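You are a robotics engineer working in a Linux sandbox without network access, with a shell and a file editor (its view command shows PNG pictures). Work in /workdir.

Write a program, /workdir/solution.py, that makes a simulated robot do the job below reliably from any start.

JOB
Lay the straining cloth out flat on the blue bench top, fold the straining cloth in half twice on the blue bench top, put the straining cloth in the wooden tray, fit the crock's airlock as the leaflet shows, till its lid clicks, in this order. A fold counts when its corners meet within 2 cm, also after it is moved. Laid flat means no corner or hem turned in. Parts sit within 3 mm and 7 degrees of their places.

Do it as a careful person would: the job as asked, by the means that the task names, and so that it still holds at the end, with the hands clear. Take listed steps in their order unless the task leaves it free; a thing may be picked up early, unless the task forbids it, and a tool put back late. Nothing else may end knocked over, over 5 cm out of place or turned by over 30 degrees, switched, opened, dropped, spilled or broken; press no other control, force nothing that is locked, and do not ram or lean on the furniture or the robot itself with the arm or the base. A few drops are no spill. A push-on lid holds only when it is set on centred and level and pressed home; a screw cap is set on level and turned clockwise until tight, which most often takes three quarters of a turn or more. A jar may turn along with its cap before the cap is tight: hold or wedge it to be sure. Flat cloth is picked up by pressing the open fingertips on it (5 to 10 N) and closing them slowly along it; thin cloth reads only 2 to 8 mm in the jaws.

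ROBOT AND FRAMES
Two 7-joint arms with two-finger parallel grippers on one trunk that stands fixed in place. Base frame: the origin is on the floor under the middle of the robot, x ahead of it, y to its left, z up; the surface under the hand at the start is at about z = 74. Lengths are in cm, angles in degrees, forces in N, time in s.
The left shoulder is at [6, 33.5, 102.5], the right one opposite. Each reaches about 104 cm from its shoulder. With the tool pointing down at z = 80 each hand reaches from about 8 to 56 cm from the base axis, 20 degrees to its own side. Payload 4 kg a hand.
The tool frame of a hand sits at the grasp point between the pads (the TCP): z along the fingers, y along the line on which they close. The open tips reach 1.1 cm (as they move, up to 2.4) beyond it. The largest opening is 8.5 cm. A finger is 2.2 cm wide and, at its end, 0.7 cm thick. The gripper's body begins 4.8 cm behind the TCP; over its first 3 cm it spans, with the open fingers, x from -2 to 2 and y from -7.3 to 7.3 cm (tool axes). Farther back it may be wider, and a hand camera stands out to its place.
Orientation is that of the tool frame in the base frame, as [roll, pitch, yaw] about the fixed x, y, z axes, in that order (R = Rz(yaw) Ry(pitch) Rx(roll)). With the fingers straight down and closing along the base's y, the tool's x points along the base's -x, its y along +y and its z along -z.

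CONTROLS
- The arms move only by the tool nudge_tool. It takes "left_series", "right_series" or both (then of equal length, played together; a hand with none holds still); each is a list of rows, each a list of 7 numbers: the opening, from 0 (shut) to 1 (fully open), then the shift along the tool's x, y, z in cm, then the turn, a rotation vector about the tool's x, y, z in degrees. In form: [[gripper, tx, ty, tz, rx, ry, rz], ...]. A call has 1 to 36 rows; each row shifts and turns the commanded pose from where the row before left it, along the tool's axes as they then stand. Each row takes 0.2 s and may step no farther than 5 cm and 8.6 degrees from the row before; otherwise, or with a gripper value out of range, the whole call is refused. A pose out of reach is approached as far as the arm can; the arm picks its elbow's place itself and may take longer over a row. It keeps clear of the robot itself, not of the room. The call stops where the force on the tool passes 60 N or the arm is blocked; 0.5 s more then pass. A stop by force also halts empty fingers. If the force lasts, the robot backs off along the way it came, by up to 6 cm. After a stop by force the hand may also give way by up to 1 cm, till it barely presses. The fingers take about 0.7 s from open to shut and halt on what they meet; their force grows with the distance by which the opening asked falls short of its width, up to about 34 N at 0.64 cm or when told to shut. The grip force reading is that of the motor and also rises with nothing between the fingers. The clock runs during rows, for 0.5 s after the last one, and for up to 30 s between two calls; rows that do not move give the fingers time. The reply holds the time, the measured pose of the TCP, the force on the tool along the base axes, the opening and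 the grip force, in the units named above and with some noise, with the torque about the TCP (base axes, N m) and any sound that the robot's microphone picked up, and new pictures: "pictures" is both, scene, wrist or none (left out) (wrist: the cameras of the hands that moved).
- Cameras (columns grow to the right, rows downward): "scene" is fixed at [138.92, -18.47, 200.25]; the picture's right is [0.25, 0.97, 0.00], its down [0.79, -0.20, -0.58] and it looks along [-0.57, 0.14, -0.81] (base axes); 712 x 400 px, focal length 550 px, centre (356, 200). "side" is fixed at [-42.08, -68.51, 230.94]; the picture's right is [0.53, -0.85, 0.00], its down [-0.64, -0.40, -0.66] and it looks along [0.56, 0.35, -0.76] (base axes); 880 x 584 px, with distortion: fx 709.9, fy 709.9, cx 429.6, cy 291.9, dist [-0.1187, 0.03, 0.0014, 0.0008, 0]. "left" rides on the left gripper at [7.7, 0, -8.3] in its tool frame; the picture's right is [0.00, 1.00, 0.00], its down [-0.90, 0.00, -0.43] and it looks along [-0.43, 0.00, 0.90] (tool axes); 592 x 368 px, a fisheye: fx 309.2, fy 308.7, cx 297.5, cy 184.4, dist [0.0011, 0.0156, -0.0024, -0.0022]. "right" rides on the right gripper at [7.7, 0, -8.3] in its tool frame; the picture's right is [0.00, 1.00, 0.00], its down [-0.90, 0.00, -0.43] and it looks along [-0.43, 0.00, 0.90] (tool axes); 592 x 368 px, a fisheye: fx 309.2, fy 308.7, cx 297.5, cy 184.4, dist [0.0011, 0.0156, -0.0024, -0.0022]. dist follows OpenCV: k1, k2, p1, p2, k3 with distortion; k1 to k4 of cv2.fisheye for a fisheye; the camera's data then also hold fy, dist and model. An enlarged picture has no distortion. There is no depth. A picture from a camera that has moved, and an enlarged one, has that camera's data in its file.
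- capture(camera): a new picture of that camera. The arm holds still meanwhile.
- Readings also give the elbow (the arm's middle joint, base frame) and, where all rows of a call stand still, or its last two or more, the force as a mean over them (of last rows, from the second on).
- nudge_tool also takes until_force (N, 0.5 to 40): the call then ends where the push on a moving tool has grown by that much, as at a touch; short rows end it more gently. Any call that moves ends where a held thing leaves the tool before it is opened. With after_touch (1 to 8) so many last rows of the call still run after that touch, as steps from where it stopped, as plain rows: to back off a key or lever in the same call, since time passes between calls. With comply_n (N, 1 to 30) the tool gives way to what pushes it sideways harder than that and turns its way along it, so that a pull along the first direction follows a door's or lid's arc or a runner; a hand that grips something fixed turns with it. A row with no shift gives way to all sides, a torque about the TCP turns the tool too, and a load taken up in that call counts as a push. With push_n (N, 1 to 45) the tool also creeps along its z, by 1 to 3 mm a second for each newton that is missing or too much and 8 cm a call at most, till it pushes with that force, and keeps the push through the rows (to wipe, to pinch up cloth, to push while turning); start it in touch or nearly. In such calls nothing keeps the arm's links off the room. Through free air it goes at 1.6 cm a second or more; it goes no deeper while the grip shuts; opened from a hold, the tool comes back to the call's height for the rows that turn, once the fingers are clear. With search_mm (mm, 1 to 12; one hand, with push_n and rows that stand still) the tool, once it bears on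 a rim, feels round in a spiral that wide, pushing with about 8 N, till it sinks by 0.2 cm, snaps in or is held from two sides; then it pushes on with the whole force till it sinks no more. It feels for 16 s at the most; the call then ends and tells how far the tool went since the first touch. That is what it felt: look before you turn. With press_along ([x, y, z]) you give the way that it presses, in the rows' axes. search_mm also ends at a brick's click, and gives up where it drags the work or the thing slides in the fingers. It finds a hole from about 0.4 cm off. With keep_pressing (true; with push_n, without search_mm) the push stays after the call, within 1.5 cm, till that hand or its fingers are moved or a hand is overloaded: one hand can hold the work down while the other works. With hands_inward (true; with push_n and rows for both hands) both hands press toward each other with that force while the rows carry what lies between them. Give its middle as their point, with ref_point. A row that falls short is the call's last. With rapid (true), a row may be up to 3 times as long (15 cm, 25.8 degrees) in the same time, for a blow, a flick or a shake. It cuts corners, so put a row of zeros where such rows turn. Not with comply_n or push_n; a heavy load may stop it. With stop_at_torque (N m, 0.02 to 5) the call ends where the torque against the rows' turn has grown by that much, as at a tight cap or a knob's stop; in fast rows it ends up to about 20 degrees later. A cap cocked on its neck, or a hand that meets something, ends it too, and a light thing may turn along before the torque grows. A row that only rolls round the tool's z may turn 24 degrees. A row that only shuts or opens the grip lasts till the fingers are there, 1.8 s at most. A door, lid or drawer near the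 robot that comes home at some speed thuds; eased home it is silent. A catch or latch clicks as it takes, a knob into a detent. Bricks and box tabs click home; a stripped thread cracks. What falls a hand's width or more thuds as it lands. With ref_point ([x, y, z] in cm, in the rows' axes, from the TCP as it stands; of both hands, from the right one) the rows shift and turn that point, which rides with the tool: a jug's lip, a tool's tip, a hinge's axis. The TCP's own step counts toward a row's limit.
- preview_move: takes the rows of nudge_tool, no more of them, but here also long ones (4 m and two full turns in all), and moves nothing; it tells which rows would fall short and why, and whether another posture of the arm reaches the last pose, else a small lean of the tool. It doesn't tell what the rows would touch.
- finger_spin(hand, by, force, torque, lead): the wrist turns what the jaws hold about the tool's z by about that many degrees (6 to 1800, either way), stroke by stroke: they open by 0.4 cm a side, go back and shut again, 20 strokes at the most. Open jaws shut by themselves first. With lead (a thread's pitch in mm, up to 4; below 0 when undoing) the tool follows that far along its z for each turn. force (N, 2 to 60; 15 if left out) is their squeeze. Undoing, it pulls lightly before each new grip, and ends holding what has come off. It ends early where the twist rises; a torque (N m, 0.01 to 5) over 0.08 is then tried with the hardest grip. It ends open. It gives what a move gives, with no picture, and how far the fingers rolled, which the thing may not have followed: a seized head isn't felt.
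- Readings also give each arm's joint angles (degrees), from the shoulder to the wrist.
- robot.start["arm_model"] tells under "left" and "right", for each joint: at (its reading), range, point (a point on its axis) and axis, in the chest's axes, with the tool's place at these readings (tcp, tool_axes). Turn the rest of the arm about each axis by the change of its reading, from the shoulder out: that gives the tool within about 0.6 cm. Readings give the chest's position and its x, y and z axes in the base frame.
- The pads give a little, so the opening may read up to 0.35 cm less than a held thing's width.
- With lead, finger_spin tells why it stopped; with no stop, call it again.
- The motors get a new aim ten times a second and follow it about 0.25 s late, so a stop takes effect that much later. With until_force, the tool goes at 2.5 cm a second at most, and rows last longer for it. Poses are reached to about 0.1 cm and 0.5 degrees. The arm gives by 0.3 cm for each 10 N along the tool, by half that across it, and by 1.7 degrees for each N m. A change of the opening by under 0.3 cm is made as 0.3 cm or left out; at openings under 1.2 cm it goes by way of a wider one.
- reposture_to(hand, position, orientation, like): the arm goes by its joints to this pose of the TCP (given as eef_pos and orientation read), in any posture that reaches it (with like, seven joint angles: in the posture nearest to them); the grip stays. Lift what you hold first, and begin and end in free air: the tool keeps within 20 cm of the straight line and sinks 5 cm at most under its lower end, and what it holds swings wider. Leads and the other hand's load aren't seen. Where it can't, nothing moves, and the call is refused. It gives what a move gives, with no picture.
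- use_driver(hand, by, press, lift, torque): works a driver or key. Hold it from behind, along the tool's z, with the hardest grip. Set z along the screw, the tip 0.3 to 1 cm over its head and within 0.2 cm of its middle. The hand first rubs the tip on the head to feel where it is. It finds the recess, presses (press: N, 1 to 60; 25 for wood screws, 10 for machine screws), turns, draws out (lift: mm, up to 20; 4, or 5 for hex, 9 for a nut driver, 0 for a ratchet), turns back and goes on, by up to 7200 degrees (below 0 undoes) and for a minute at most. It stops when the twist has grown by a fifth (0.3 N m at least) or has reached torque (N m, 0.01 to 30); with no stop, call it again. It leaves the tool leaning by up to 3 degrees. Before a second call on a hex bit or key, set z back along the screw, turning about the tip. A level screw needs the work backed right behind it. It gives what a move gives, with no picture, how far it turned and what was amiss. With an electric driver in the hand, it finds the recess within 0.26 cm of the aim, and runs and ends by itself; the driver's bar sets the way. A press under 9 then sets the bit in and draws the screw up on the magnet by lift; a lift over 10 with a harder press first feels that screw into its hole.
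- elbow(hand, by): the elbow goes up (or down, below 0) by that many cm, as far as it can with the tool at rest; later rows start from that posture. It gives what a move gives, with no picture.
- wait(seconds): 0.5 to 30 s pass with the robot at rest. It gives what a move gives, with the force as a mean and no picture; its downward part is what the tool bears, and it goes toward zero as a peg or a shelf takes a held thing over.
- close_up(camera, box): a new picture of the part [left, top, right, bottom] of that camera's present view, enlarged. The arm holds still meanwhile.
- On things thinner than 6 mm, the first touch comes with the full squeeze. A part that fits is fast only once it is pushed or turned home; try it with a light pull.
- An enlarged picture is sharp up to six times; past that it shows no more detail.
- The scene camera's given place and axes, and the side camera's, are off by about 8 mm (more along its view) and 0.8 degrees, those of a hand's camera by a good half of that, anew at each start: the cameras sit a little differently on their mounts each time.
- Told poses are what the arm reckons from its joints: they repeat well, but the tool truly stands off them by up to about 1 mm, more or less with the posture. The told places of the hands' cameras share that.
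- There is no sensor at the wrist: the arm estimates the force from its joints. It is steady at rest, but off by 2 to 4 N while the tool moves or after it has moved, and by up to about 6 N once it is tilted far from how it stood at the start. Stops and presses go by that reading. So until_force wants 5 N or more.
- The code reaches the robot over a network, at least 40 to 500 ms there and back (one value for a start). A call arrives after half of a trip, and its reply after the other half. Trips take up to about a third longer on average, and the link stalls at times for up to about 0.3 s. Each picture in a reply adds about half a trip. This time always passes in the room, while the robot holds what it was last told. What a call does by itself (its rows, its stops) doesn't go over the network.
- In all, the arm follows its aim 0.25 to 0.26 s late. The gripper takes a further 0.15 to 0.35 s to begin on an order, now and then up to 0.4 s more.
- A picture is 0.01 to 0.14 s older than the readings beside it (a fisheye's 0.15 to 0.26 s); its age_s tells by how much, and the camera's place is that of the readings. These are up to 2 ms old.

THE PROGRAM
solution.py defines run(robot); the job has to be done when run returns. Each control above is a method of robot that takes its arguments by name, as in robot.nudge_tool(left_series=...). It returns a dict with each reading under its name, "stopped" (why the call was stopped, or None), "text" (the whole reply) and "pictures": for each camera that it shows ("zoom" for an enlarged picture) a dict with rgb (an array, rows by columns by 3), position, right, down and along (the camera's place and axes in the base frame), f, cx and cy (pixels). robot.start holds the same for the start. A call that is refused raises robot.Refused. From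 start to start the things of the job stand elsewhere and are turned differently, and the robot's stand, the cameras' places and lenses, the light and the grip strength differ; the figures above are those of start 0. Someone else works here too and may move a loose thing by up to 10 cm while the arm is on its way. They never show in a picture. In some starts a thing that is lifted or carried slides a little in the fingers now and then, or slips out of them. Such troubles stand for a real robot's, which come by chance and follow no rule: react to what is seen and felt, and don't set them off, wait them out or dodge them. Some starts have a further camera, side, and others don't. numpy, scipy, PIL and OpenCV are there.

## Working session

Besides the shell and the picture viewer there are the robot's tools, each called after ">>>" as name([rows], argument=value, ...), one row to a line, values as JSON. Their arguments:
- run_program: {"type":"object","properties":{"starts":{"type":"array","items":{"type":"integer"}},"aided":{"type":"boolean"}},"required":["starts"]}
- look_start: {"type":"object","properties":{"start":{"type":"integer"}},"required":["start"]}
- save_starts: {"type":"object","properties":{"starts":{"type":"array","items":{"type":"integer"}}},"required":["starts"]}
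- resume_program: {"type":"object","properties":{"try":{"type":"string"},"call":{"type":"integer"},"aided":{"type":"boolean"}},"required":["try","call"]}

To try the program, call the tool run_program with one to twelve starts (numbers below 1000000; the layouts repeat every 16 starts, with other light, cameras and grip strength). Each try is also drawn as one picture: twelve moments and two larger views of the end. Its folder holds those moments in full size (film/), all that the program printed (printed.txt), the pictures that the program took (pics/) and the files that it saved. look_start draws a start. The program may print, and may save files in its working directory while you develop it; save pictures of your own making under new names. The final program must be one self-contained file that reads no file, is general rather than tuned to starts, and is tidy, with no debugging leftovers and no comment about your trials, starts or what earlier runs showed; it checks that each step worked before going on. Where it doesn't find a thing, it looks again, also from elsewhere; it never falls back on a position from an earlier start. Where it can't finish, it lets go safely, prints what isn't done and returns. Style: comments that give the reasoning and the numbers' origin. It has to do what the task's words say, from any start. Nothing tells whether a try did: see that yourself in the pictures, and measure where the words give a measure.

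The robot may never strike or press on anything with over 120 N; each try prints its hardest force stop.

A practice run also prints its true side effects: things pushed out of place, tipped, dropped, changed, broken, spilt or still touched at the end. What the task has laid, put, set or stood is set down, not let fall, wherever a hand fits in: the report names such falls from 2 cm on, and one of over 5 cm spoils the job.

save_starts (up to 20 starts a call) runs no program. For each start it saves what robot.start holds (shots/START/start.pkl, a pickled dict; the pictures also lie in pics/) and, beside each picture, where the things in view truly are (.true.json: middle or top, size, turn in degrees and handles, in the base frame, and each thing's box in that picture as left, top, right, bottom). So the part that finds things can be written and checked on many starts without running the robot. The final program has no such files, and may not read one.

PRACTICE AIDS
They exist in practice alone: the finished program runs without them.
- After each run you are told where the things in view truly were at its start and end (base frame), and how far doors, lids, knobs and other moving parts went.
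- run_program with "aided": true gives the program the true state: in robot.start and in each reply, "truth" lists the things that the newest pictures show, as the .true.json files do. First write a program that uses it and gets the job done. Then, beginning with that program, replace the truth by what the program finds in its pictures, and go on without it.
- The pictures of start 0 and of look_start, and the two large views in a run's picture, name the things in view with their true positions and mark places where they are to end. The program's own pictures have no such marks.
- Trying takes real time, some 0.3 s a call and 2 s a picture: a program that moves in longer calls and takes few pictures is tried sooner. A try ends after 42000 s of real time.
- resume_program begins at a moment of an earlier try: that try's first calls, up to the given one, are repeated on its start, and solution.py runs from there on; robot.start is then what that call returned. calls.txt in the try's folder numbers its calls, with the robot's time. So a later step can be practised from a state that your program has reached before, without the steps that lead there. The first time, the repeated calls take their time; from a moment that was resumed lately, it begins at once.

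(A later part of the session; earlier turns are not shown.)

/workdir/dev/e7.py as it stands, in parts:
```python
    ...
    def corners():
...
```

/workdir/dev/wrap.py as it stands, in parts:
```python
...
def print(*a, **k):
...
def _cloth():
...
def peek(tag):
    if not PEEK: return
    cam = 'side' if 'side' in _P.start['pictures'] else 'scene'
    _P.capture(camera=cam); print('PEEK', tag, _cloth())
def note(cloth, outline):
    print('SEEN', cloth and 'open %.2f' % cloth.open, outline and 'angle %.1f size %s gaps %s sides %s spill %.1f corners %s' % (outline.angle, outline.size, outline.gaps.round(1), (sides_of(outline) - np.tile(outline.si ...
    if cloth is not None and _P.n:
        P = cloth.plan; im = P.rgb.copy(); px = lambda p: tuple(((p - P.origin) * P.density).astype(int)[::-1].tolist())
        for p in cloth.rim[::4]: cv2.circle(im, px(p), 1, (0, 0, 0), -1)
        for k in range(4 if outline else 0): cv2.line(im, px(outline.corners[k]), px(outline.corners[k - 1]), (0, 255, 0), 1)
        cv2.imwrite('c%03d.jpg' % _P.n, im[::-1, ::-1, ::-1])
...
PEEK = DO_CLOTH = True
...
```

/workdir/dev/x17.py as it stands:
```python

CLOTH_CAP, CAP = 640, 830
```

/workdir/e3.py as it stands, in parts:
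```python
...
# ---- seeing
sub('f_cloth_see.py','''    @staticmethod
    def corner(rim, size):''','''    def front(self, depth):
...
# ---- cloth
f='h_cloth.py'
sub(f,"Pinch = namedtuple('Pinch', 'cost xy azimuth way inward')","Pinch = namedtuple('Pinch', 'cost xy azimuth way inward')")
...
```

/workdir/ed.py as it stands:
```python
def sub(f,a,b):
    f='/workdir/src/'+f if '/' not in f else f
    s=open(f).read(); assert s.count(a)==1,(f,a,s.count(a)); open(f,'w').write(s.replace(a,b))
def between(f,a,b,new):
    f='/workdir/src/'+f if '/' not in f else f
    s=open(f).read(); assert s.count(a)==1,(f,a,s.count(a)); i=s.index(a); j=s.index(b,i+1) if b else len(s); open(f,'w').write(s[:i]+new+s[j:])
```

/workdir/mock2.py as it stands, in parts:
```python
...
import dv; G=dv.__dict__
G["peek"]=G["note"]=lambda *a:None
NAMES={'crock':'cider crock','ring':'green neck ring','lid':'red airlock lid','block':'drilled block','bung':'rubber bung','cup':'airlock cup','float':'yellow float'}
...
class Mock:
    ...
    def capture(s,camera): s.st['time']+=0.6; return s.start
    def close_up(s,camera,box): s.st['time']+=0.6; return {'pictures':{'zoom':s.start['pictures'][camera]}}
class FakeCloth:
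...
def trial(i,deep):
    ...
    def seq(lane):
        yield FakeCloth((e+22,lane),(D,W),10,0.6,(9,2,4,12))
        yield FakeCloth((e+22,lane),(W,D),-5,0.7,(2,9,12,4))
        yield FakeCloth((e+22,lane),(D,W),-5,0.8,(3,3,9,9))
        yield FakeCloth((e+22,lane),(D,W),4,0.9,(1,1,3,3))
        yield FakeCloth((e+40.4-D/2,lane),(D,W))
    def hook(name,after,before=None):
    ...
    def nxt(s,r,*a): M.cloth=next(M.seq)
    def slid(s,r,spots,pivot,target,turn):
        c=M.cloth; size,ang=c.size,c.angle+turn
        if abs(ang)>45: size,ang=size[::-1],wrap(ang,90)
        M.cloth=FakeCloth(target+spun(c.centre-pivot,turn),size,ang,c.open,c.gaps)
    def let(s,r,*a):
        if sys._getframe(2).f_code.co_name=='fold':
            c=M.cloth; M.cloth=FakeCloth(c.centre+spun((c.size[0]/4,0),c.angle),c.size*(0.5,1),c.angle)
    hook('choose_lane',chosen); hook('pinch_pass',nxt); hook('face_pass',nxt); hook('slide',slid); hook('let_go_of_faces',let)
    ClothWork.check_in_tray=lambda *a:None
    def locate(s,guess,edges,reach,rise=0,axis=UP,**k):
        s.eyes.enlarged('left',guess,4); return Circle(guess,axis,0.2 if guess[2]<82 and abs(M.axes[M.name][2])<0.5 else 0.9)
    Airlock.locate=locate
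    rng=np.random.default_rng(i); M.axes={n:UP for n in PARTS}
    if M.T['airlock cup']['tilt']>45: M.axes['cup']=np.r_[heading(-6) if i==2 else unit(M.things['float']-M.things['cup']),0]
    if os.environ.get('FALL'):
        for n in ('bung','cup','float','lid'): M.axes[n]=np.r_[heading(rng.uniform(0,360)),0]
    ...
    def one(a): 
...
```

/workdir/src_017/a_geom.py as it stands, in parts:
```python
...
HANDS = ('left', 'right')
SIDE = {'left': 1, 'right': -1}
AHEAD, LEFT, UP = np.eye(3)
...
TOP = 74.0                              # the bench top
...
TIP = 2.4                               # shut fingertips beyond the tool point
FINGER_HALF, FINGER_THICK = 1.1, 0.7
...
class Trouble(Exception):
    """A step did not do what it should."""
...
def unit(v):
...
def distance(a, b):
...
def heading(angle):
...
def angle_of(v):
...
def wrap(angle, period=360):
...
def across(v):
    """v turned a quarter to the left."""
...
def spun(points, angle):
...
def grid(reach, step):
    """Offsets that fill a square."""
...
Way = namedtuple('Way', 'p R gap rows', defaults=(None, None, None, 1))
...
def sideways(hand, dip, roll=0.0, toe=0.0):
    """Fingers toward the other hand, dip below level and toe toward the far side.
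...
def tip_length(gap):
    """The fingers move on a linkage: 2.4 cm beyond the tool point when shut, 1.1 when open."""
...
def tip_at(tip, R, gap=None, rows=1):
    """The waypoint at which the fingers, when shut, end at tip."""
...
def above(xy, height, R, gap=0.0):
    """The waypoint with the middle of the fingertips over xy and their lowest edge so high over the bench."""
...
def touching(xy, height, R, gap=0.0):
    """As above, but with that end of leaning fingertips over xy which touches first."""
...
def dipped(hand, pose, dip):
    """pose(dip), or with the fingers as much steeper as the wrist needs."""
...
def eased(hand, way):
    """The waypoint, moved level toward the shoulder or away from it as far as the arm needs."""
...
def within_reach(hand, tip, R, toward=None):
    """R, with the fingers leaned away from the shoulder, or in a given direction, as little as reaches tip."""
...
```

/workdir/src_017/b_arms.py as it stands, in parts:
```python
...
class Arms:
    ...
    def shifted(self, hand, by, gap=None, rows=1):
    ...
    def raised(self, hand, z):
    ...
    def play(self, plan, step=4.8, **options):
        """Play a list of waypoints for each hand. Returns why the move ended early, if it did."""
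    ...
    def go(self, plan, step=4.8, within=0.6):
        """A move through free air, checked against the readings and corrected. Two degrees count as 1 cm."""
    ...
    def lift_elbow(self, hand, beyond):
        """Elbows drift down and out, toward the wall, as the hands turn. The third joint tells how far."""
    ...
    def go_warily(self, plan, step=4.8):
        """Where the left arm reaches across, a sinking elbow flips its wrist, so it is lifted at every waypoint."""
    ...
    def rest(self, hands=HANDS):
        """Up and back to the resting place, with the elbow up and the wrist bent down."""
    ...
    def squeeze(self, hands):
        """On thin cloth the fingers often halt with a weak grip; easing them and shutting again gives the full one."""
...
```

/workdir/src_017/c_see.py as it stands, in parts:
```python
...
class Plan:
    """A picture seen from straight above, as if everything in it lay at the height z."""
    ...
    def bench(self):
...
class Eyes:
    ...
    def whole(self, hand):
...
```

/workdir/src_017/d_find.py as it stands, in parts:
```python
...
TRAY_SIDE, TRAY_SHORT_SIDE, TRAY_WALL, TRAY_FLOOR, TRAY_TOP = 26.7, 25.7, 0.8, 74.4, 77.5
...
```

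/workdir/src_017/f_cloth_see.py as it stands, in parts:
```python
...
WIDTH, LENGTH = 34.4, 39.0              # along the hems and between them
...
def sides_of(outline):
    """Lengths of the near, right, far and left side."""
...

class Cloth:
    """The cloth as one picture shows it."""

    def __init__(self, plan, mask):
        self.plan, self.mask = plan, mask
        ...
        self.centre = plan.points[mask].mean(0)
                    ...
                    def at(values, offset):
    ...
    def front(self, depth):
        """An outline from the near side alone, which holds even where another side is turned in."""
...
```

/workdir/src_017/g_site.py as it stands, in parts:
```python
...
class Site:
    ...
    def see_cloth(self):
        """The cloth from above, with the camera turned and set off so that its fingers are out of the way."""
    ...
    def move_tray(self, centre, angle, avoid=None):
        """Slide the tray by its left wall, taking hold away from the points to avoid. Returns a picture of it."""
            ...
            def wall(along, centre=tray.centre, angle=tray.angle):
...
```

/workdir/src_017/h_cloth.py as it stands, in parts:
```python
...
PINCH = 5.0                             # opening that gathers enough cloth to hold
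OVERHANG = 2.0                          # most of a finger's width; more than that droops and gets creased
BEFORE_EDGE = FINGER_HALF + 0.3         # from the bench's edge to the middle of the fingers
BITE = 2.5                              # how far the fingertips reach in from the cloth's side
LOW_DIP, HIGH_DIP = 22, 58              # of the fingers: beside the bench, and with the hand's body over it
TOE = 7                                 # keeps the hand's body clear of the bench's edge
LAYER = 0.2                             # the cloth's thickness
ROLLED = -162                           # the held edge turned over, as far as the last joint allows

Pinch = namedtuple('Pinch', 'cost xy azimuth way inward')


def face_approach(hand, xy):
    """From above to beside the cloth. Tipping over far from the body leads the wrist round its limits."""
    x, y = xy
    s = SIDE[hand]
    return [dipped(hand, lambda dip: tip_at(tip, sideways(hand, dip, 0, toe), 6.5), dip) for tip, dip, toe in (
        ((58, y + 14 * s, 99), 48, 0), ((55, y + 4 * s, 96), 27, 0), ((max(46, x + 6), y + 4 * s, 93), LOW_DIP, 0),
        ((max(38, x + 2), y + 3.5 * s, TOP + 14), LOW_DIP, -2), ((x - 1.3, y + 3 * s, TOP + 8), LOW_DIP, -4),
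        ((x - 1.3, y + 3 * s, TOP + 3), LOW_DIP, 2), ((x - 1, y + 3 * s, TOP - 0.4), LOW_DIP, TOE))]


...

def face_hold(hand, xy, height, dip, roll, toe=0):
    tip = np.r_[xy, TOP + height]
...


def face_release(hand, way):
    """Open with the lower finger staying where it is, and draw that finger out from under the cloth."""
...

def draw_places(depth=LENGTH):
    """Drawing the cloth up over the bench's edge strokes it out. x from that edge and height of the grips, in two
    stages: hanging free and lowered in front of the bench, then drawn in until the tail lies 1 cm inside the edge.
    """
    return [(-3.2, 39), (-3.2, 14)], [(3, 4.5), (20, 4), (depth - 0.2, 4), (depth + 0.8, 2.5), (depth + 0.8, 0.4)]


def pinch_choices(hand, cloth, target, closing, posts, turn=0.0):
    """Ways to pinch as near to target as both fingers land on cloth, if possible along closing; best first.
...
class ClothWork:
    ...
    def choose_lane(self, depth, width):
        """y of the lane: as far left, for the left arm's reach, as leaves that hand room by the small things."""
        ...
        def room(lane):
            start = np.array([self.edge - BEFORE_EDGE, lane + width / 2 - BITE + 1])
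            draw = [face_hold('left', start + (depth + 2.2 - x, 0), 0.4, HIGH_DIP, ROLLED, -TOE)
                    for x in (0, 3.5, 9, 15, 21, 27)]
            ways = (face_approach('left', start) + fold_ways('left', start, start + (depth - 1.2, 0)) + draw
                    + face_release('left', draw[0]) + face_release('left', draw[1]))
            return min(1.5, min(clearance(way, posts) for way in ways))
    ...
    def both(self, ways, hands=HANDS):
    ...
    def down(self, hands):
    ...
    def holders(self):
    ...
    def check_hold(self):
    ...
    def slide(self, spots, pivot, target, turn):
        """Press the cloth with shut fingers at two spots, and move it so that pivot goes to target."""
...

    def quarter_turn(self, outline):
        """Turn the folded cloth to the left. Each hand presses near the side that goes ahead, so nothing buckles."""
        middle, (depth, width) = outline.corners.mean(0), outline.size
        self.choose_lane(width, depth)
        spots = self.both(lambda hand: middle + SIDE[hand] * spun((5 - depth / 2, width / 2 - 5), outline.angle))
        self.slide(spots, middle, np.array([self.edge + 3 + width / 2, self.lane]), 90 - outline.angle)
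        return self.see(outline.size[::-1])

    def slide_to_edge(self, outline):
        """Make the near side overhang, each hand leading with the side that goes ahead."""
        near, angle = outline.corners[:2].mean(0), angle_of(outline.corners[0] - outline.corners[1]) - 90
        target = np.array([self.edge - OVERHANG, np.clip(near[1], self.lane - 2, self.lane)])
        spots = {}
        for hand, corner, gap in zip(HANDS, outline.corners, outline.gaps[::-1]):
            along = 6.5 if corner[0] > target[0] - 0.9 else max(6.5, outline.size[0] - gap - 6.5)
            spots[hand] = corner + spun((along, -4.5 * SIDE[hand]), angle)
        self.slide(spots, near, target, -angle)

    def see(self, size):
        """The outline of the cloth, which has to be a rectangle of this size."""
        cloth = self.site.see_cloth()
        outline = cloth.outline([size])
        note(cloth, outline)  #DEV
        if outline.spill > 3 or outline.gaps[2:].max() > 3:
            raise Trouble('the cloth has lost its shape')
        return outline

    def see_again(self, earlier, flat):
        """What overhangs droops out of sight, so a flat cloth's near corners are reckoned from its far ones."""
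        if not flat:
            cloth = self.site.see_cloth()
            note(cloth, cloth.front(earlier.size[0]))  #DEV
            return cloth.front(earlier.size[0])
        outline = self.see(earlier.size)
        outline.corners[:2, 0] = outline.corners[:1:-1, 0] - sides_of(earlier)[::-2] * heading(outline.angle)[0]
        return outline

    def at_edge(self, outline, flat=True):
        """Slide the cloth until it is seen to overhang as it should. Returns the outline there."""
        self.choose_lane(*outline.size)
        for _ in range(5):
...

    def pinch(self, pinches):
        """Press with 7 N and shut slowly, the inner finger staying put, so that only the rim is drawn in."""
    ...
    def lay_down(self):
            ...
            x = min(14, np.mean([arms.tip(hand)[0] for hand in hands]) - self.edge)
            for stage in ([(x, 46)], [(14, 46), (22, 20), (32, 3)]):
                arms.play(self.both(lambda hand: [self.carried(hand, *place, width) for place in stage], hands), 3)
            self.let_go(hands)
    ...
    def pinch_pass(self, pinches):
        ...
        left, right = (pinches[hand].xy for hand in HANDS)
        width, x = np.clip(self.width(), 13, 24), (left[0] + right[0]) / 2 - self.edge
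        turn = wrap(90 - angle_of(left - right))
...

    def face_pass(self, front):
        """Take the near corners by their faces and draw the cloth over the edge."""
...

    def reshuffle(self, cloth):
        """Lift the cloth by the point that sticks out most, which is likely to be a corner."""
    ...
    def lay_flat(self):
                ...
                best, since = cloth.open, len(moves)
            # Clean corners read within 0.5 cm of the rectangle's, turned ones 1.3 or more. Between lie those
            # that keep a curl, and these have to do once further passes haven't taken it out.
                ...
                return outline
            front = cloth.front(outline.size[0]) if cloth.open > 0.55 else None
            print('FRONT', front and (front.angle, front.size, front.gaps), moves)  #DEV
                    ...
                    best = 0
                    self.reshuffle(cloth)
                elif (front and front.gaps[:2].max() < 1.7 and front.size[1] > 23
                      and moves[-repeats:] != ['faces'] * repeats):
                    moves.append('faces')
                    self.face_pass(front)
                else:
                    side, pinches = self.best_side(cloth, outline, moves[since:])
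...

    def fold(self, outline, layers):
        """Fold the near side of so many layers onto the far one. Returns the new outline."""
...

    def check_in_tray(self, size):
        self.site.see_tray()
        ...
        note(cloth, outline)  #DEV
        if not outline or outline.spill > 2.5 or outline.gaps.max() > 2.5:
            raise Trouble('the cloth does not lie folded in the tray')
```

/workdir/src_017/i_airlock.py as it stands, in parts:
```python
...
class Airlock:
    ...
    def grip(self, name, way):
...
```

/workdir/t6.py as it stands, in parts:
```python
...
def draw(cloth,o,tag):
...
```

```bash
cd /workdir; cat > e4.py <<'E'
from ed import *
H='h_cloth.py'
sub(H,'''OVERHANG = 2.0                          # most of a finger's width; more than that droops and gets creased
BEFORE_EDGE = FINGER_HALF + 0.3         # from the bench's edge to the middle of the fingers
BITE = 2.5                              # how far the fingertips reach in from the cloth's side
''','''BEFORE_EDGE = FINGER_HALF + 0.3         # from the bench's edge to the middle of the fingers
''')
sub(H,'''Pinch = namedtuple('Pinch', 'cost xy azimuth way inward')
''','''Pinch = namedtuple('Pinch', 'cost xy azimuth way inward')

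# A grip by the faces: how far the cloth overhangs, how far the fingertips reach in from its side, how much each
# hand then gives in (shutting draws the cloth taut), the opening, and how high over the bench the fingers meet.
Grip = namedtuple('Grip', 'overhang bite slack opening height')
SINGLE = Grip(2.0, 2.5, 0.4, 6.5, 0.2)  # most of a finger's width; more than that droops and gets creased
DOUBLE = Grip(2.0, 2.5, 0.6, 6.5, 0.3)
PACKET = Grip(2.7, 3.2, 0.6, 7.5, 0.5)  # deeper, for layers that lie up to 1.5 cm back, and wider, for the bend
BEND = 1.7                              # height of a fold's round bend
''')
between(H,'def face_approach(','def face_hold(','''def face_approach(hand, xy, opening):
    """From above to beside the cloth. Tipping over far from the body leads the wrist round its limits."""
    x, y = xy
    s = SIDE[hand]
    return [dipped(hand, lambda dip: tip_at(tip, sideways(hand, dip, 0, toe), opening), dip) for tip, dip, toe in (
        ((58, y + 14 * s, 99), 48, 0), ((55, y + 4 * s, 96), 27, 0), ((max(46, x + 6), y + 4 * s, 93), LOW_DIP, 0),
        ((max(38, x + 2), y + 3.5 * s, TOP + 14), LOW_DIP, -2), ((x - 1.3, y + 3 * s, TOP + 8), LOW_DIP, -4),
        ((x - 1.3, y + 3 * s, TOP + 3), LOW_DIP, 2), ((x - 1, y + 3 * s, TOP - 0.4), LOW_DIP, TOE))]


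def face_closing(hand, xy, grip):
    """In over the corner and shut. The hand gives way meanwhile, so the lower fingertip rises straight up."""
    R, dip = sideways(hand, LOW_DIP, 0, TOE), math.radians(LOW_DIP)
    gaps = [grip.opening * k for k in (1, 0.8, 0.62, 0.45, 0.28, 0.14, 0)]

    def place(gap):
        inward = gap / 2 * math.sin(dip) + (TIP - tip_length(gap)) * math.cos(dip)
        return np.r_[xy + inward * unit(R[:2, 2]), TOP + grip.height - 0.09 * gap]

    # The fingers follow an order about a row later than the arm.
    return ([tip_at(place(gaps[0]), R, gaps[0], 4)]
            + [tip_at(place(was), R, gap) for was, gap in zip(gaps, gaps[1:] + [0])] + [Way(rows=2)])


''')
between(H,'def face_release(','def draw_places(','''def face_release(hand, way, gap=2.0):
    """Open with the lower finger staying where it is, and draw that finger out from under the cloth."""
    opened, out = way.p + way.R[:, 1] * np.sign(way.R[2, 1]) * gap / 2, LEFT * SIDE[hand]
    return [Way(opened + out * aside + UP * up, way.R, gap, rows)
            for aside, up, rows in ((0, 0, 3), (0, 0, 2), (2.5, 0.9, 4), (3.2, 4, 1))]


def fold_ways(hand, start, end, last=0.5):
    """An arch a little inside the half circle, so the cloth is never taut; the hand rolls over with the edge."""
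    arch = [(-0.96, 0.22), (-0.7, 0.56), (-0.35, 0.82), (0, 0.93), (0.35, 0.82), (0.7, 0.52), (0.92, 0.25), (1, 0.1)]
    ways = [face_hold(hand, start + (end - start) * (1 + along) / 2, max(last, height * distance(start, end) / 2),
                      np.interp(k, [0.4, 0.9], [LOW_DIP, HIGH_DIP]), max(ROLLED, -198 * k), TOE * (1 - 2 * k))
            for k, (along, height) in zip(np.arange(1, 9) / 8, arch)]
    return ways + [above(end, last, ways[-1].R)]


''')
between(H,'def draw_places(','def pinch_choices(','''def draw_places(depth=LENGTH):
    """Drawing the cloth up over the bench's edge strokes it out. x from that edge and height of the grips, in two
    stages: hanging free and lowered in front of the bench, then drawn in until the tail lies 1 cm inside the edge.
    """
    return [(-3.2, 39), (-3.2, 14)], [(3, 4.5), (20, 4), (depth - 0.2, 4), (depth + 0.8, 2.5), (depth + 0.8, 0.4)]


''')
sub(H,'self.lane + width / 2 - BITE + 1' if False else 'lane + width / 2 - BITE + 1','lane + width / 2 - SINGLE.bite + 1')
sub(H,'''            ways = (face_approach('left', start) + fold_ways('left', start, start + (depth - 1.2, 0)) + draw
                    + face_release('left', draw[0]) + face_release('left', draw[1]))''','''            ways = (face_approach('left', start, SINGLE.opening) + fold_ways('left', start, start + (depth - 1.2, 0))
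                    + draw + face_release('left', draw[0]) + face_release('left', draw[1]))''')
between(H,'    def quarter_turn(','    def pinch(self','''    def quarter_turn(self, outline):
        """Turn the folded cloth to the left.

        Each hand presses near the side that goes ahead, so nothing buckles. On the small packet the hands would
        cross that way, but it is stiff enough to be pressed by its other diagonal.
        """
        middle, (depth, width) = outline.corners.mean(0), outline.size
        self.choose_lane(width, depth)
        spot = spun((5 - depth / 2, width / 2 - 5) if width > 25 else (5, 5), outline.angle)
        self.slide(self.both(lambda hand: middle + SIDE[hand] * spot), middle,
                   np.array([self.edge + 3 + width / 2, self.lane]), 90 - outline.angle)
        return self.see(outline.size[::-1])

    def slide_near_side(self, outline, x):
        """Bring the near side to x, square and into the lane, each hand leading with the side that goes ahead."""
        left, right = outline.corners[:2]
        near, angle = (left + right) / 2, angle_of(left - right) - 90 if outline.size[1] > 23 else outline.angle
        spots = {}
        for hand, corner, gap in zip(HANDS, outline.corners, outline.gaps[::-1]):
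            along = 6.5 if corner[0] > x - 0.9 else max(6.5, outline.size[0] - gap - 6.5)
            spots[hand] = corner + spun((along, -4.5 * SIDE[hand]), angle)
        self.slide(spots, near, np.array([x, np.clip(near[1], self.lane - 2, self.lane)]), -angle)

    def see(self, size):
        """The outline of the cloth, which has to be a rectangle of this size."""
        cloth = self.site.see_cloth()
        outline = cloth.outline([size])
        note(cloth, outline)  #DEV
        if outline.spill > 3 or outline.gaps[2:].max() > 3:
            raise Trouble('the cloth has lost its shape')
        return outline

    def see_front(self, size):
        cloth = self.site.see_cloth()
        note(cloth, cloth.front(size[0]))  #DEV
        return cloth.front(size[0])

    def at_edge(self, outline, overhang, see):
        """Slide the cloth so that it overhangs. Returns the outline there.

        What overhangs droops out of sight, so the amount has to come from the slide, which is good to 3 mm, and
        that has to begin with the near side wholly on the bench.
        """
        self.choose_lane(*outline.size)
        for _ in range(6):
            x = outline.corners[:2, 0]
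            on_bench = x.min() > self.edge + 0.3
            self.slide_near_side(outline, self.edge - overhang if on_bench else x.mean() + 4.5)
            outline = see(outline.size)
            over = self.edge - outline.corners[:2, 0]
            if on_bench and over.min() > -0.1 and over.max() < overhang + 1.3:
                return outline
        raise Trouble("the cloth would not slide to the bench's edge")

    def turn_back(self, outline, k):
        """A pinch can leave a corner creased over. One hand holds the cloth down and the other strokes it back."""
        arms, corner = self.arms, outline.corners[k]
        hand, other = HANDS if k in (0, 3) else HANDS[::-1]
        inward = unit(outline.corners[k - 1] - corner) + unit(outline.corners[k - 3] - corner)

        def pose(hand, inside, height):
            xy = corner + inside * inward
            return touching(xy, height, within_reach(hand, np.r_[xy, TOP + height], sideways(hand, 70)))

        arms.go({each: [arms.raised(each, 95), pose(each, inside, 20), pose(each, inside, 3)]
                 for each, inside in ((hand, 3.3), (other, 15))})
        arms.play({other: [pose(other, 15, 0.7)]}, 1.1)
        arms.play({other: [Way(rows=8)]}, push_n=7, press_along=self.down([other]), keep_pressing=True)
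        peek('pinned')  #DEV
        arms.play({hand: [pose(hand, 3.3, LAYER + 0.15), pose(hand, -0.5, LAYER), pose(hand, -1, 3)]}, 0.7)
        arms.play(self.both(lambda each: [arms.shifted(each, 1.5 * UP), arms.shifted(each, 7 * UP)]))

    # ---- taking hold and letting go

    def take_corners(self, outline, grip, see, meanwhile=None):
        """Take the near corners by their faces. Returns the outline at that time and where the fingertips belong."""
        arms = self.arms
        for _ in range(3):
            outline = self.at_edge(outline, grip.overhang, see)
            if meanwhile:
                meanwhile()
            tips = {hand: np.array([self.edge - BEFORE_EDGE, corner[1] - grip.bite * SIDE[hand]])
                    for hand, corner in zip(HANDS, outline.corners)}
            approach = self.both(lambda hand: face_approach(hand, tips[hand], grip.opening))
            arms.go(self.both(lambda hand: [arms.raised(hand, 98), approach[hand][0]]), 4.8, 1.5)
            arms.lift_elbow('right', 25)
            arms.lift_elbow('left', 8)
            arms.go_warily(self.both(lambda hand: approach[hand][1:5]), 4.5)
            arms.go(self.both(lambda hand: approach[hand][5:]), 4.5, 0.35)
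            wrists('beside')  #DEV
            stopped = arms.play(self.both(lambda hand: face_closing(hand, tips[hand], grip)), 1.5)
            if not stopped:
                arms.squeeze(HANDS)
            wrists('faced'); peek('faced')  #DEV
            if not stopped and len(self.holders()) == 2:
                return outline, self.both(lambda hand: tips[hand] - (0, grip.slack * SIDE[hand]))
            print('The fingers missed a corner.')
            arms.play(self.both(lambda hand: [Way(gap=grip.opening)] + approach[hand][::-1]), 3)
            outline = see(outline.size)
        raise Trouble('the corners could not be taken')

    def let_go_of_faces(self, bend=False):
        """Where the right hand holds a bend, that springs open and clings: it goes first, while the left holds on."""
        arms = self.arms
        held = self.both(lambda hand: Way(arms.p[hand], arms.R[hand]))
        peek('down')  #DEV
        if bend:
            arms.play({'right': face_release('right', held['right'], 2 * BEND)})
            peek('half')  #DEV
        arms.play(self.both(lambda hand: face_release(hand, held[hand]), ['left'] if bend else HANDS))
        peek('free')  #DEV
        self.site.cloth_y = (arms.tip('left')[1] + arms.tip('right')[1]) / 2

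        def clear(hand):
            tip = arms.tip(hand) + 10 * UP + 2 * SIDE[hand] * LEFT
            return [eased(hand, tip_at(tip, within_reach(hand, tip, held[hand].R)))]

        arms.play(self.both(clear))
        arms.rest()

''')
sub(H,'''            for stage in ([(x, 46)], [(14, 46), (22, 20), (32, 3)]):
''','''            before_tray = self.site.tray.centre[1] > self.lane - 15
            for stage in ([(x, 46)], [(8, 46), (8, 3)] if before_tray else [(14, 46), (22, 20), (32, 3)]):
''')
sub(H,'np.clip(self.width(), 13, 24)','np.clip(self.width(), 10, 24)')
between(H,'    def face_pass(','    def reshuffle(','''    def draw_by_faces(self, tips, lane, hang, draw):
        """Lift what is held by its faces, hang it in front of the bench and draw it in, as draw_places tells."""
        arms, half = self.arms, (tips['left'][1] - tips['right'][1]) / 2

        def pose(hand, x, height, dip, roll):
            y = np.interp(height, [22, 39], [lane, max(lane, -20)])         # high up, the right wrist needs that
            return face_hold(hand, np.array([self.edge + x, y + half * SIDE[hand]]), height, dip, roll, -TOE)

        lift = [(0, 7, LOW_DIP, -20), (1, 14, 24, -45), (2, 22, 26, -70), (-1, 31, 28, -90)]
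        arms.go_warily(self.both(lambda hand: [pose(hand, *place) for place in lift if place[1] <= hang[0][1]]), 2.5)
        self.check_hold()
        arms.go_warily(self.both(lambda hand: [pose(hand, *place, 30, -90) for place in hang]), 3.5)
        self.check_hold()
        peek('hung')  #DEV
        arms.go(self.both(lambda hand: [pose(hand, *place, HIGH_DIP, ROLLED) for place in draw]), 2.5, 1)
        self.check_hold()

    def face_pass(self, front):
        """Take the near corners by their faces and draw the cloth over the edge."""
        tips = self.take_corners(front, SINGLE._replace(slack=0.2), self.see_front)[1]
        self.draw_by_faces(tips, self.lane, *draw_places(front.size[0]))
        self.let_go_of_faces()

''')
between(H,'''            # Clean corners read within''','''            front = cloth.front(''','''            # Clean corners read within 0.5 cm of the rectangle's, turned ones 1.2 or more. Between lie those
            # that keep a curl, and these have to do once stroking hasn't taken it out.
            allowed = min(1.1, 0.8 + 0.1 * moves.count('stroke'))
            spread = outline and outline.spill < 2 and max(np.tile(outline.size[::-1], 2) - sides_of(outline)) < 1.3
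            if spread and outline.gaps.max() <= allowed:
                return outline
''')
sub(H,'''                    self.reshuffle(cloth)
                elif (front and''','''                    self.reshuffle(cloth)
                elif spread and outline.gaps.max() < 2.2 and moves[-1:] == ['faces']:
                    moves.append('stroke')
                    for k in np.flatnonzero(outline.gaps > allowed):
                        self.turn_back(outline, k)
                elif (front and''')
between(H,'    def fold(self','    def check_in_tray(','''    def fold(self, outline, grip):
        """Fold the near side onto the far one. Returns the new outline."""
        arms, second = self.arms, grip is DOUBLE
        outline, tips = self.take_corners(outline, grip, self.see)
        far, forward = dict(zip(HANDS, outline.corners[:1:-1])), heading(outline.angle)
        # What lies beyond the fingers, and the length that the raised edge gives back as it settles.
        short = grip.overhang - BEFORE_EDGE + (0.7 if second else 0.5)

        def ways(hand):
            if second and hand == 'right':              # all four corners meet on the left; here lie the bends
                width = distance(*tips.values())
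                return fold_ways(hand, tips[hand], far['left'] - short * forward
                                 - (grip.bite + grip.slack + width) * across(forward), BEND + 0.1)
            return fold_ways(hand, tips[hand], far[hand] - short * forward
                             - (grip.bite + grip.slack) * SIDE[hand] * across(forward), grip.height * 2 + 0.1)

        arms.go_warily(self.both(lambda hand: ways(hand)[:4]), 2.5)
        self.check_hold()
        arms.go(self.both(lambda hand: ways(hand)[4:5]), 2, 0.7); wrists('arch4')  #DEV
        arms.go(self.both(lambda hand: ways(hand)[4:6]), 2, 0.7)
        # Taking hold may have drawn the far corners in by 2 cm. From here each hand's camera sees its own.
        counting = ['left'] if second else HANDS
        for hand in counting:
            far[hand] = corner_near(self.site.eyes.whole(hand), far[hand], -forward, -SIDE[hand] * across(forward))
            print('FAR', hand, far[hand], 'was', outline.corners[3 - HANDS.index(hand)], _cloth())  #DEV
        arms.go(self.both(lambda hand: ways(hand)[6:]), 2, 0.7)
        self.check_hold()
        self.let_go_of_faces(bend=second)
        folded = self.see(outline.size * (0.5, 1))
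        # Corners that miss each other by d make the whole wider by d, or deeper by half of it; the bend takes 1 cm.
        # One that goes too far also shows as such.
        misses = sides_of(folded) * (1, 2, 1, 2) + (0, 1, 0, 1) - np.tile(outline.size[::-1], 2)
        if second:
            misses = [sides_of(folded)[2] - sides_of(outline)[2], misses[3]]
        beyond = [distance(corner, far[hand]) for hand, corner in zip(counting, folded.corners[:1:-1])]
        print('MISSES', np.array(misses), np.array(beyond))  #DEV
        if max(*misses, *beyond) > MISS:
            raise Trouble('the corners of the fold do not meet')
        return folded

    def fold_twice(self, outline):
        return self.fold(self.quarter_turn(self.fold(outline, SINGLE)), DOUBLE)

    def put_in_tray(self, packet):
        """Turn the packet so that the left hand can hold its four corners together, and draw it in over the wall."""
        site, packet = self.site, self.quarter_turn(packet)
        depth = packet.size[0]
        behind = self.edge - PACKET.overhang + depth + 2.5 + TRAY_SIDE / 2
        tips = self.take_corners(packet, PACKET, self.see_front, lambda: site.move_tray((behind, self.lane), 0))[1]
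        (x, y), floor, wall = site.tray.centre - (self.edge, 0), TRAY_FLOOR - TOP, TRAY_TOP - TOP
        end = x + depth / 2 - (PACKET.overhang - BEFORE_EDGE)
        self.draw_by_faces(tips, y, [(-3.2, 22), (-3.2, 13)],
                           [(3, wall + 2), (x - 7, wall + 2), (end - 1, wall), (end, 2.5), (end, floor + 0.5)])
        self.let_go_of_faces(bend=True)
        self.check_in_tray(packet.size)

''')
sub(H,"ROLLED = -162 ","MISS = 2.0                              # from the task\nROLLED = -162 ")
sub('f_cloth_see.py','''class Cloth:
''','''def corner_near(picture, guess, *sides):
    """The place near guess from which two edges of the cloth run along sides. Where none shows, guess itself."""
    plan, places, steps = Plan(picture, guess, 7, TOP + 0.2), guess + grid(2.5, 0.1), []
    cream = np.clip((plan.warm + 0.28) / 0.5, 0, 1)     # 0 on the blue top
    for along, inward in (sides, sides[::-1]):
        line = places[:, None] + np.outer(np.arange(0.3, 2.8, 0.3), along)
        step = plan.at(cream, line + 0.2 * inward) - plan.at(cream, line - 0.2 * inward)
        steps.append((step * plan.at(plan.seen, line)).mean(1))
    best = np.argmax(sum(steps))
    return places[best] if min(step[best] for step in steps) > 0.2 else guess


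class Cloth:
''')
W='/workdir/dev/wrap.py'
sub(W,'''def note(cloth''','''def wrists(tag):
    if not PEEK or _sys._getframe(2).f_code.co_name == 'face_pass': return
    for h in HANDS: _P.capture(camera=h)
    print('WRIST', tag, _cloth())
def note(cloth''')
sub(W,'''    _P.capture(camera=cam); print('PEEK', tag, _cloth())''','''    t = _P.T.get('straining cloth'); d = _P.start['pictures'][cam]; box = None
    if t and tag in ('down', 'half', 'free', 'hung', 'pinned', 'faced'):
        c = np.mean([_P.last[h + '_eef_pos'] for h in HANDS], 0) + ((5, 0, -4) if tag in ('faced', 'hung') else (-7, 0, -2))
        r = distance(*[_P.last[h + '_eef_pos'] for h in HANDS]) / 2 + 11
        q = (c - d['position']) @ np.c_[d['right'], d['down'], d['along']]; u = np.array([d['cx'], d['cy']]) + d['f'] * q[:2] / q[2]; w = d['f'] * r / q[2]
        size = np.array(d['rgb'].shape[1::-1]); lo = np.clip(u - w, 0, size - 40); box = np.r_[lo, np.clip(u + w, lo + 40, size)].astype(int).tolist()
    if box: _P.close_up(camera=cam, box=box)
    else: _P.capture(camera=cam)
    print('PEEK', tag, _cloth())''')
E
python3 e4.py; ./mk.sh dev dev/x17.py; sed -n 120,200p mock2.py; grep -n "TRAY_" src/d_find.py | head
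```

```text
2122 solution.py
    def fit(s,name): M.name=name; f0(s,name)
    Airlock.fit=fit
    G['print']=lambda *a,**k:M.out.append(a); M.out=[]
    if os.environ.get('NOCLOTH'): G['put_cloth_away']=lambda *a:None
    run(M)
    import builtins
    builtins.print(i,'edge %.1f yb %.0f lane %.0f t %.0f'%(e,b.left-62.8,M.lane-b.left+62.8,M.st['time']),M.lanes[-5:],[o for o in M.out if o[0] not in('lane','sunk','MISSES','SIDES','FRONT')][:3],'\n    ',' '.join('%s=%s'%('.'.join(k),v) for k,v in M.bad.items()),flush=True)
    return M
if __name__=='__main__':
    from multiprocessing import Pool
    def one(a): 
        M=trial(*a); return dict(M.times)
    with Pool(os.cpu_count()) as p: r=p.map(one,[(i,int(sys.argv[1])) for i in (map(int,sys.argv[2:]) if sys.argv[2:] else range(15))])
    print({k:round(v) for k,v in r[0].items()})
6:TRAY_SIDE, TRAY_SHORT_SIDE, TRAY_WALL, TRAY_FLOOR, TRAY_TOP = 26.7, 25.7, 0.8, 74.4, 77.5
59:    plan = Plan(picture, picture.position, 40, TRAY_TOP, 6)
60:    x, y = np.moveaxis(picture.on_level(np.dstack([plan.points, np.full(plan.seen.shape, TRAY_TOP)]), TOP), -1, 0)
73:        for size in np.array([(TRAY_SIDE, TRAY_SHORT_SIDE), (TRAY_SHORT_SIDE, TRAY_SIDE)]):
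78:                sides *= np.where(sides * (1, -1) > 0, (height - TRAY_TOP) / (height - TOP), 1)
89:    return [(*(tray.centre + spun(offset * (tray.size / 2 - 0.8), tray.angle)), 1.2, TRAY_TOP) for offset in offsets]
```

```bash
cd /workdir; python3 - <<'E'
from ed import *
sub('h_cloth.py','''        if not outline or outline.spill > 2.5 or outline.gaps.max() > 2.5:
            raise''','''        if not outline or outline.spill > 2.5 or outline.gaps.max() > 2.5:
            if cloth:
                self.reshuffle(cloth)                   # this puts it back on the bench
            raise''')
M='/workdir/mock2.py'
sub(M,'G["peek"]=G["note"]=lambda *a:None','G["peek"]=G["note"]=G["wrists"]=G["_cloth"]=lambda *a:None; G["corner_near"]=lambda p,g,*a:g')
sub(M,'''        yield FakeCloth((e+40.4-D/2,lane),(D,W))''','''        yield FakeCloth((e+D/2+1.5,lane),(D,W),0,1,(1.3,1.3,1.3,1.3))
        yield FakeCloth((e+D/2+1.5,lane),(D,W))''')
sub(M,"hook('choose_lane',chosen);","hook('turn_back',lambda s,r,o,k:k==3 and nxt(s,r)); hook('choose_lane',chosen);")
sub(M,"'SIDES','FRONT')","'SIDES','FRONT','FAR')")
E
time OMP_NUM_THREADS=1 ./r.sh mock2.py 1; OMP_NUM_THREADS=1 ./r.sh mock2.py 0
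```

```text
2 edge 37.2 yb -5 lane -13 t 697 [-18, -13, -13, -13, -13] [('cup cost', 0.3), ('Done.',)] 
     pinch.hands=0.6 let_go.right.tray=0.8 let_go_of_faces.right.tray=0.2 turn_back.right.tray=1.7
0 edge 37.2 yb -10 lane -13 t 681 [-13, -13, -13, -13, -13] [('Done.',)] 
     pinch.hands=0.6 draw_by_faces.left.tray=1.0 let_go_of_faces.left.tray=1.0
3 edge 37.2 yb -5 lane -13 t 683 [-16, -13, -13, -13, -13] [('Done.',)] 
     pinch.hands=0.4 turn_back.right.tray=0.9
1 edge 32.2 yb 0 lane -13 t 685 [-16, -13, -13, -13, -13] [('Done.',)] 
     reposture.left.[132. -37. 103.  76.  12.  84.  67.]=1.0 pinch.hands=0.1 let_go.right.tray=0.3 draw_by_faces.right.tray=0.2 let_go_of_faces.right.tray=0.2 turn_back.right.tray=0.9
4 edge 37.2 yb 0 lane -13 t 678 [-18, -13, -13, -13, -13] [('Done.',)] 
     pinch.hands=0.0 let_go.right.tray=0.8 let_go_of_faces.right.tray=0.3 turn_back.right.tray=1.8
6 edge 32.2 yb 0 lane -14 t 682 [-20, -15, -15, -14, -14] [('Done.',)] 
     let_go.right.tray=1.3 pinch.hands=0.2 pinch_pass.right.tray=0.2 draw_by_faces.right.tray=0.7 let_go_of_faces.right.tray=1.0 turn_back.right.tray=1.5
5 edge 37.2 yb 0 lane -13 t 679 [-18, -13, -13, -13, -13] [('Done.',)] 
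     pinch.hands=0.0 let_go.right.tray=0.8 let_go_of_faces.right.tray=0.3 turn_back.right.tray=1.8
7 edge 42.2 yb 5 lane -13 t 692 [-13, -13, -13, -13, -13] [('cup cost', 0.3), ('Done.',)] 
     draw_by_faces.left.tray=0.3 let_go_of_faces.left.tray=0.3 grip.left.things=0.2
10 edge 37.2 yb 0 lane -13 t 682 [-17, -13, -13, -13, -13] [('Done.',)] 
     survey.left.wall=0.0 let_go.right.tray=0.5 turn_back.right.tray=1.2
8 edge 37.2 yb -10 lane -13 t 681 [-13, -13, -13, -13, -13] [('Done.',)] 
     pinch.hands=0.6 draw_by_faces.left.tray=1.0 let_go_of_faces.left.tray=1.0
11 edge 32.2 yb -15 lane -13 t 687 [-16, -13, -13, -13, -13] [('Done.',)] 
     pinch.hands=2.6 let_go.right.tray=0.3 turn_back.right.tray=0.9 slide.hands=0.7 see_cloth.hands=2.5
9 edge 37.2 yb -10 lane -13 t 682 [-13, -13, -13, -13, -13] [('Done.',)] 
     pinch.hands=0.6 draw_by_faces.left.tray=1.0 let_go_of_faces.left.tray=1.0
14 edge 42.2 yb -5 lane -13 t 687 [-20, -16, -16, -13, -13] [('Done.',)] 
     let_go.right.tray=0.7 let_go_of_faces.left.things=0.3 turn_back.right.tray=1.8 draw_by_faces.left.tray=1.7 let_go_of_faces.left.tray=1.7
12 edge 42.2 yb -10 lane -13 t 684 [-13, -13, -13, -13, -13] [('Done.',)] 
     draw_by_faces.left.tray=2.5 let_go_of_faces.left.tray=3.1
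13 edge 32.2 yb -5 lane -13 t 685 [-18, -13, -13, -13, -13] [('Done.',)] 
     let_go.right.tray=1.0 pinch.hands=2.2 draw_by_faces.right.tray=0.1 let_go_of_faces.right.tray=0.7 turn_back.right.tray=1.6
{'survey': 7, 'measure_edge': 2, 'see_tray': 15, 'move_tray': 35, 'see_cloth': 57, 'pinch': 47, 'pinch_pass': 59, 'let_go': 9, 'slide': 67, 'take_corners': 58, 'elbow': 22, 'draw_by_faces': 32, 'let_go_of_faces': 22, 'rest': 21, 'turn_back': 51, 'fold': 25, 'see_things': 4, 'come_over': 18, 'grip': 24, 'fit': 16, 'sight': 6, 'insert': 24, 'seat_home': 16, 'push': 11, 'run': 2}
2 edge 37.2 yb -5 lane -13 t 697 [-18, -13, -13, -13, -13] [('cup cost', 0.3), ('Done.',)] 
     pinch.hands=0.4 let_go.right.tray=0.9 let_go_of_faces.right.tray=0.5 let_go_of_faces.left.tray=0.1
0 edge 37.2 yb -10 lane -13 t 680 [-14, -13, -13, -13, -13] [('Done.',)] 
     pinch.hands=0.9 let_go_of_faces.right.tray=0.5 let_go_of_faces.left.tray=0.1
3 edge 37.2 yb -5 lane -13 t 684 [-14, -13, -13, -13, -13] [('Done.',)] 
     pinch.hands=1.3 let_go_of_faces.right.tray=0.5 let_go_of_faces.left.tray=0.1
1 edge 32.2 yb 0 lane -13 t 687 [-19, -13, -13, -13, -13] [('Done.',)] 
     reposture.left.[132. -37. 103.  76.  12.  84.  67.]=1.0 pinch.hands=0.3 let_go_of_faces.right.tray=0.5 let_go_of_faces.left.tray=0.3
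4 edge 37.2 yb 0 lane -13 t 682 [-19, -13, -13, -13, -13] [('Done.',)] 
     pinch.hands=0.3 let_go.right.tray=0.9 let_go_of_faces.right.tray=0.5 let_go_of_faces.left.tray=0.2
6 edge 32.2 yb 0 lane -15 t 686 [-23, -14, -14, -15, -15] [('Done.',)] 
     let_go.right.tray=1.7 pinch.hands=1.8 pinch_pass.right.tray=0.2 let_go_of_faces.right.tray=0.5 let_go_of_faces.left.tray=0.2
5 edge 37.2 yb 0 lane -13 t 683 [-19, -13, -13, -13, -13] [('Done.',)] 
     pinch.hands=0.3 let_go.right.tray=0.9 let_go_of_faces.right.tray=0.5 let_go_of_faces.left.tray=0.2
7 edge 42.2 yb 5 lane -13 t 692 [-14, -13, -13, -13, -13] [('cup cost', 0.3), ('Done.',)] 
     let_go_of_faces.right.tray=0.4 let_go_of_faces.left.tray=0.1 grip.left.things=0.2
8 edge 37.2 yb -10 lane -13 t 685 [-16, -13, -13, -13, -13] [('Done.',)] 
     pinch.hands=0.9 let_go_of_faces.right.tray=0.5 let_go_of_faces.left.tray=0.1
10 edge 37.2 yb 0 lane -13 t 687 [-19, -13, -13, -13, -13] [('Done.',)] 
     survey.left.wall=0.0 pinch.hands=2.1 let_go.right.tray=0.3 let_go_of_faces.right.tray=0.5 let_go_of_faces.left.tray=0.2
11 edge 32.2 yb -15 lane -13 t 689 [-18, -13, -13, -13, -13] [('Done.',)] 
     pinch.hands=0.6 see_cloth.hands=0.9 let_go_of_faces.right.tray=0.5 let_go_of_faces.left.tray=0.1
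9 edge 37.2 yb -10 lane -13 t 681 [-13, -13, -13, -13, -13] [('Done.',)] 
     pinch.hands=0.9 let_go_of_faces.right.tray=0.5 let_go_of_faces.left.tray=0.1
12 edge 42.2 yb -10 lane -13 t 685 [-14, -13, -13, -13, -13] [('Done.',)] 
     slide.hands=0.1 see_cloth.hands=0.0 draw_by_faces.left.tray=0.8 let_go_of_faces.right.tray=0.4 let_go_of_faces.left.tray=1.0
14 edge 42.2 yb -5 lane -13 t 692 [-23, -15, -15, -13, -13] [('Done.',)] 
     pinch.hands=2.4 let_go.right.tray=1.0 draw_by_faces.left.tray=0.0 let_go_of_faces.right.tray=0.4 let_go_of_faces.left.tray=0.1
13 edge 32.2 yb -5 lane -13 t 688 [-19, -13, -13, -13, -13] [('Done.',)] 
     let_go.right.tray=1.0 pinch.hands=1.1 let_go_of_faces.right.tray=0.5 let_go_of_faces.left.tray=0.2
{'survey': 7, 'measure_edge': 2, 'see_tray': 15, 'move_tray': 36, 'see_cloth': 57, 'pinch': 47, 'pinch_pass': 58, 'let_go': 9, 'slide': 68, 'take_corners': 58, 'elbow': 20, 'draw_by_faces': 32, 'let_go_of_faces': 22, 'rest': 21, 'turn_back': 51, 'fold': 25, 'see_things': 4, 'come_over': 18, 'grip': 24, 'fit': 16, 'sight': 6, 'insert': 24, 'seat_home': 16, 'push': 11, 'run': 2}
real	2m24.789s
user	4m27.610s
sys	0m0.235s
```

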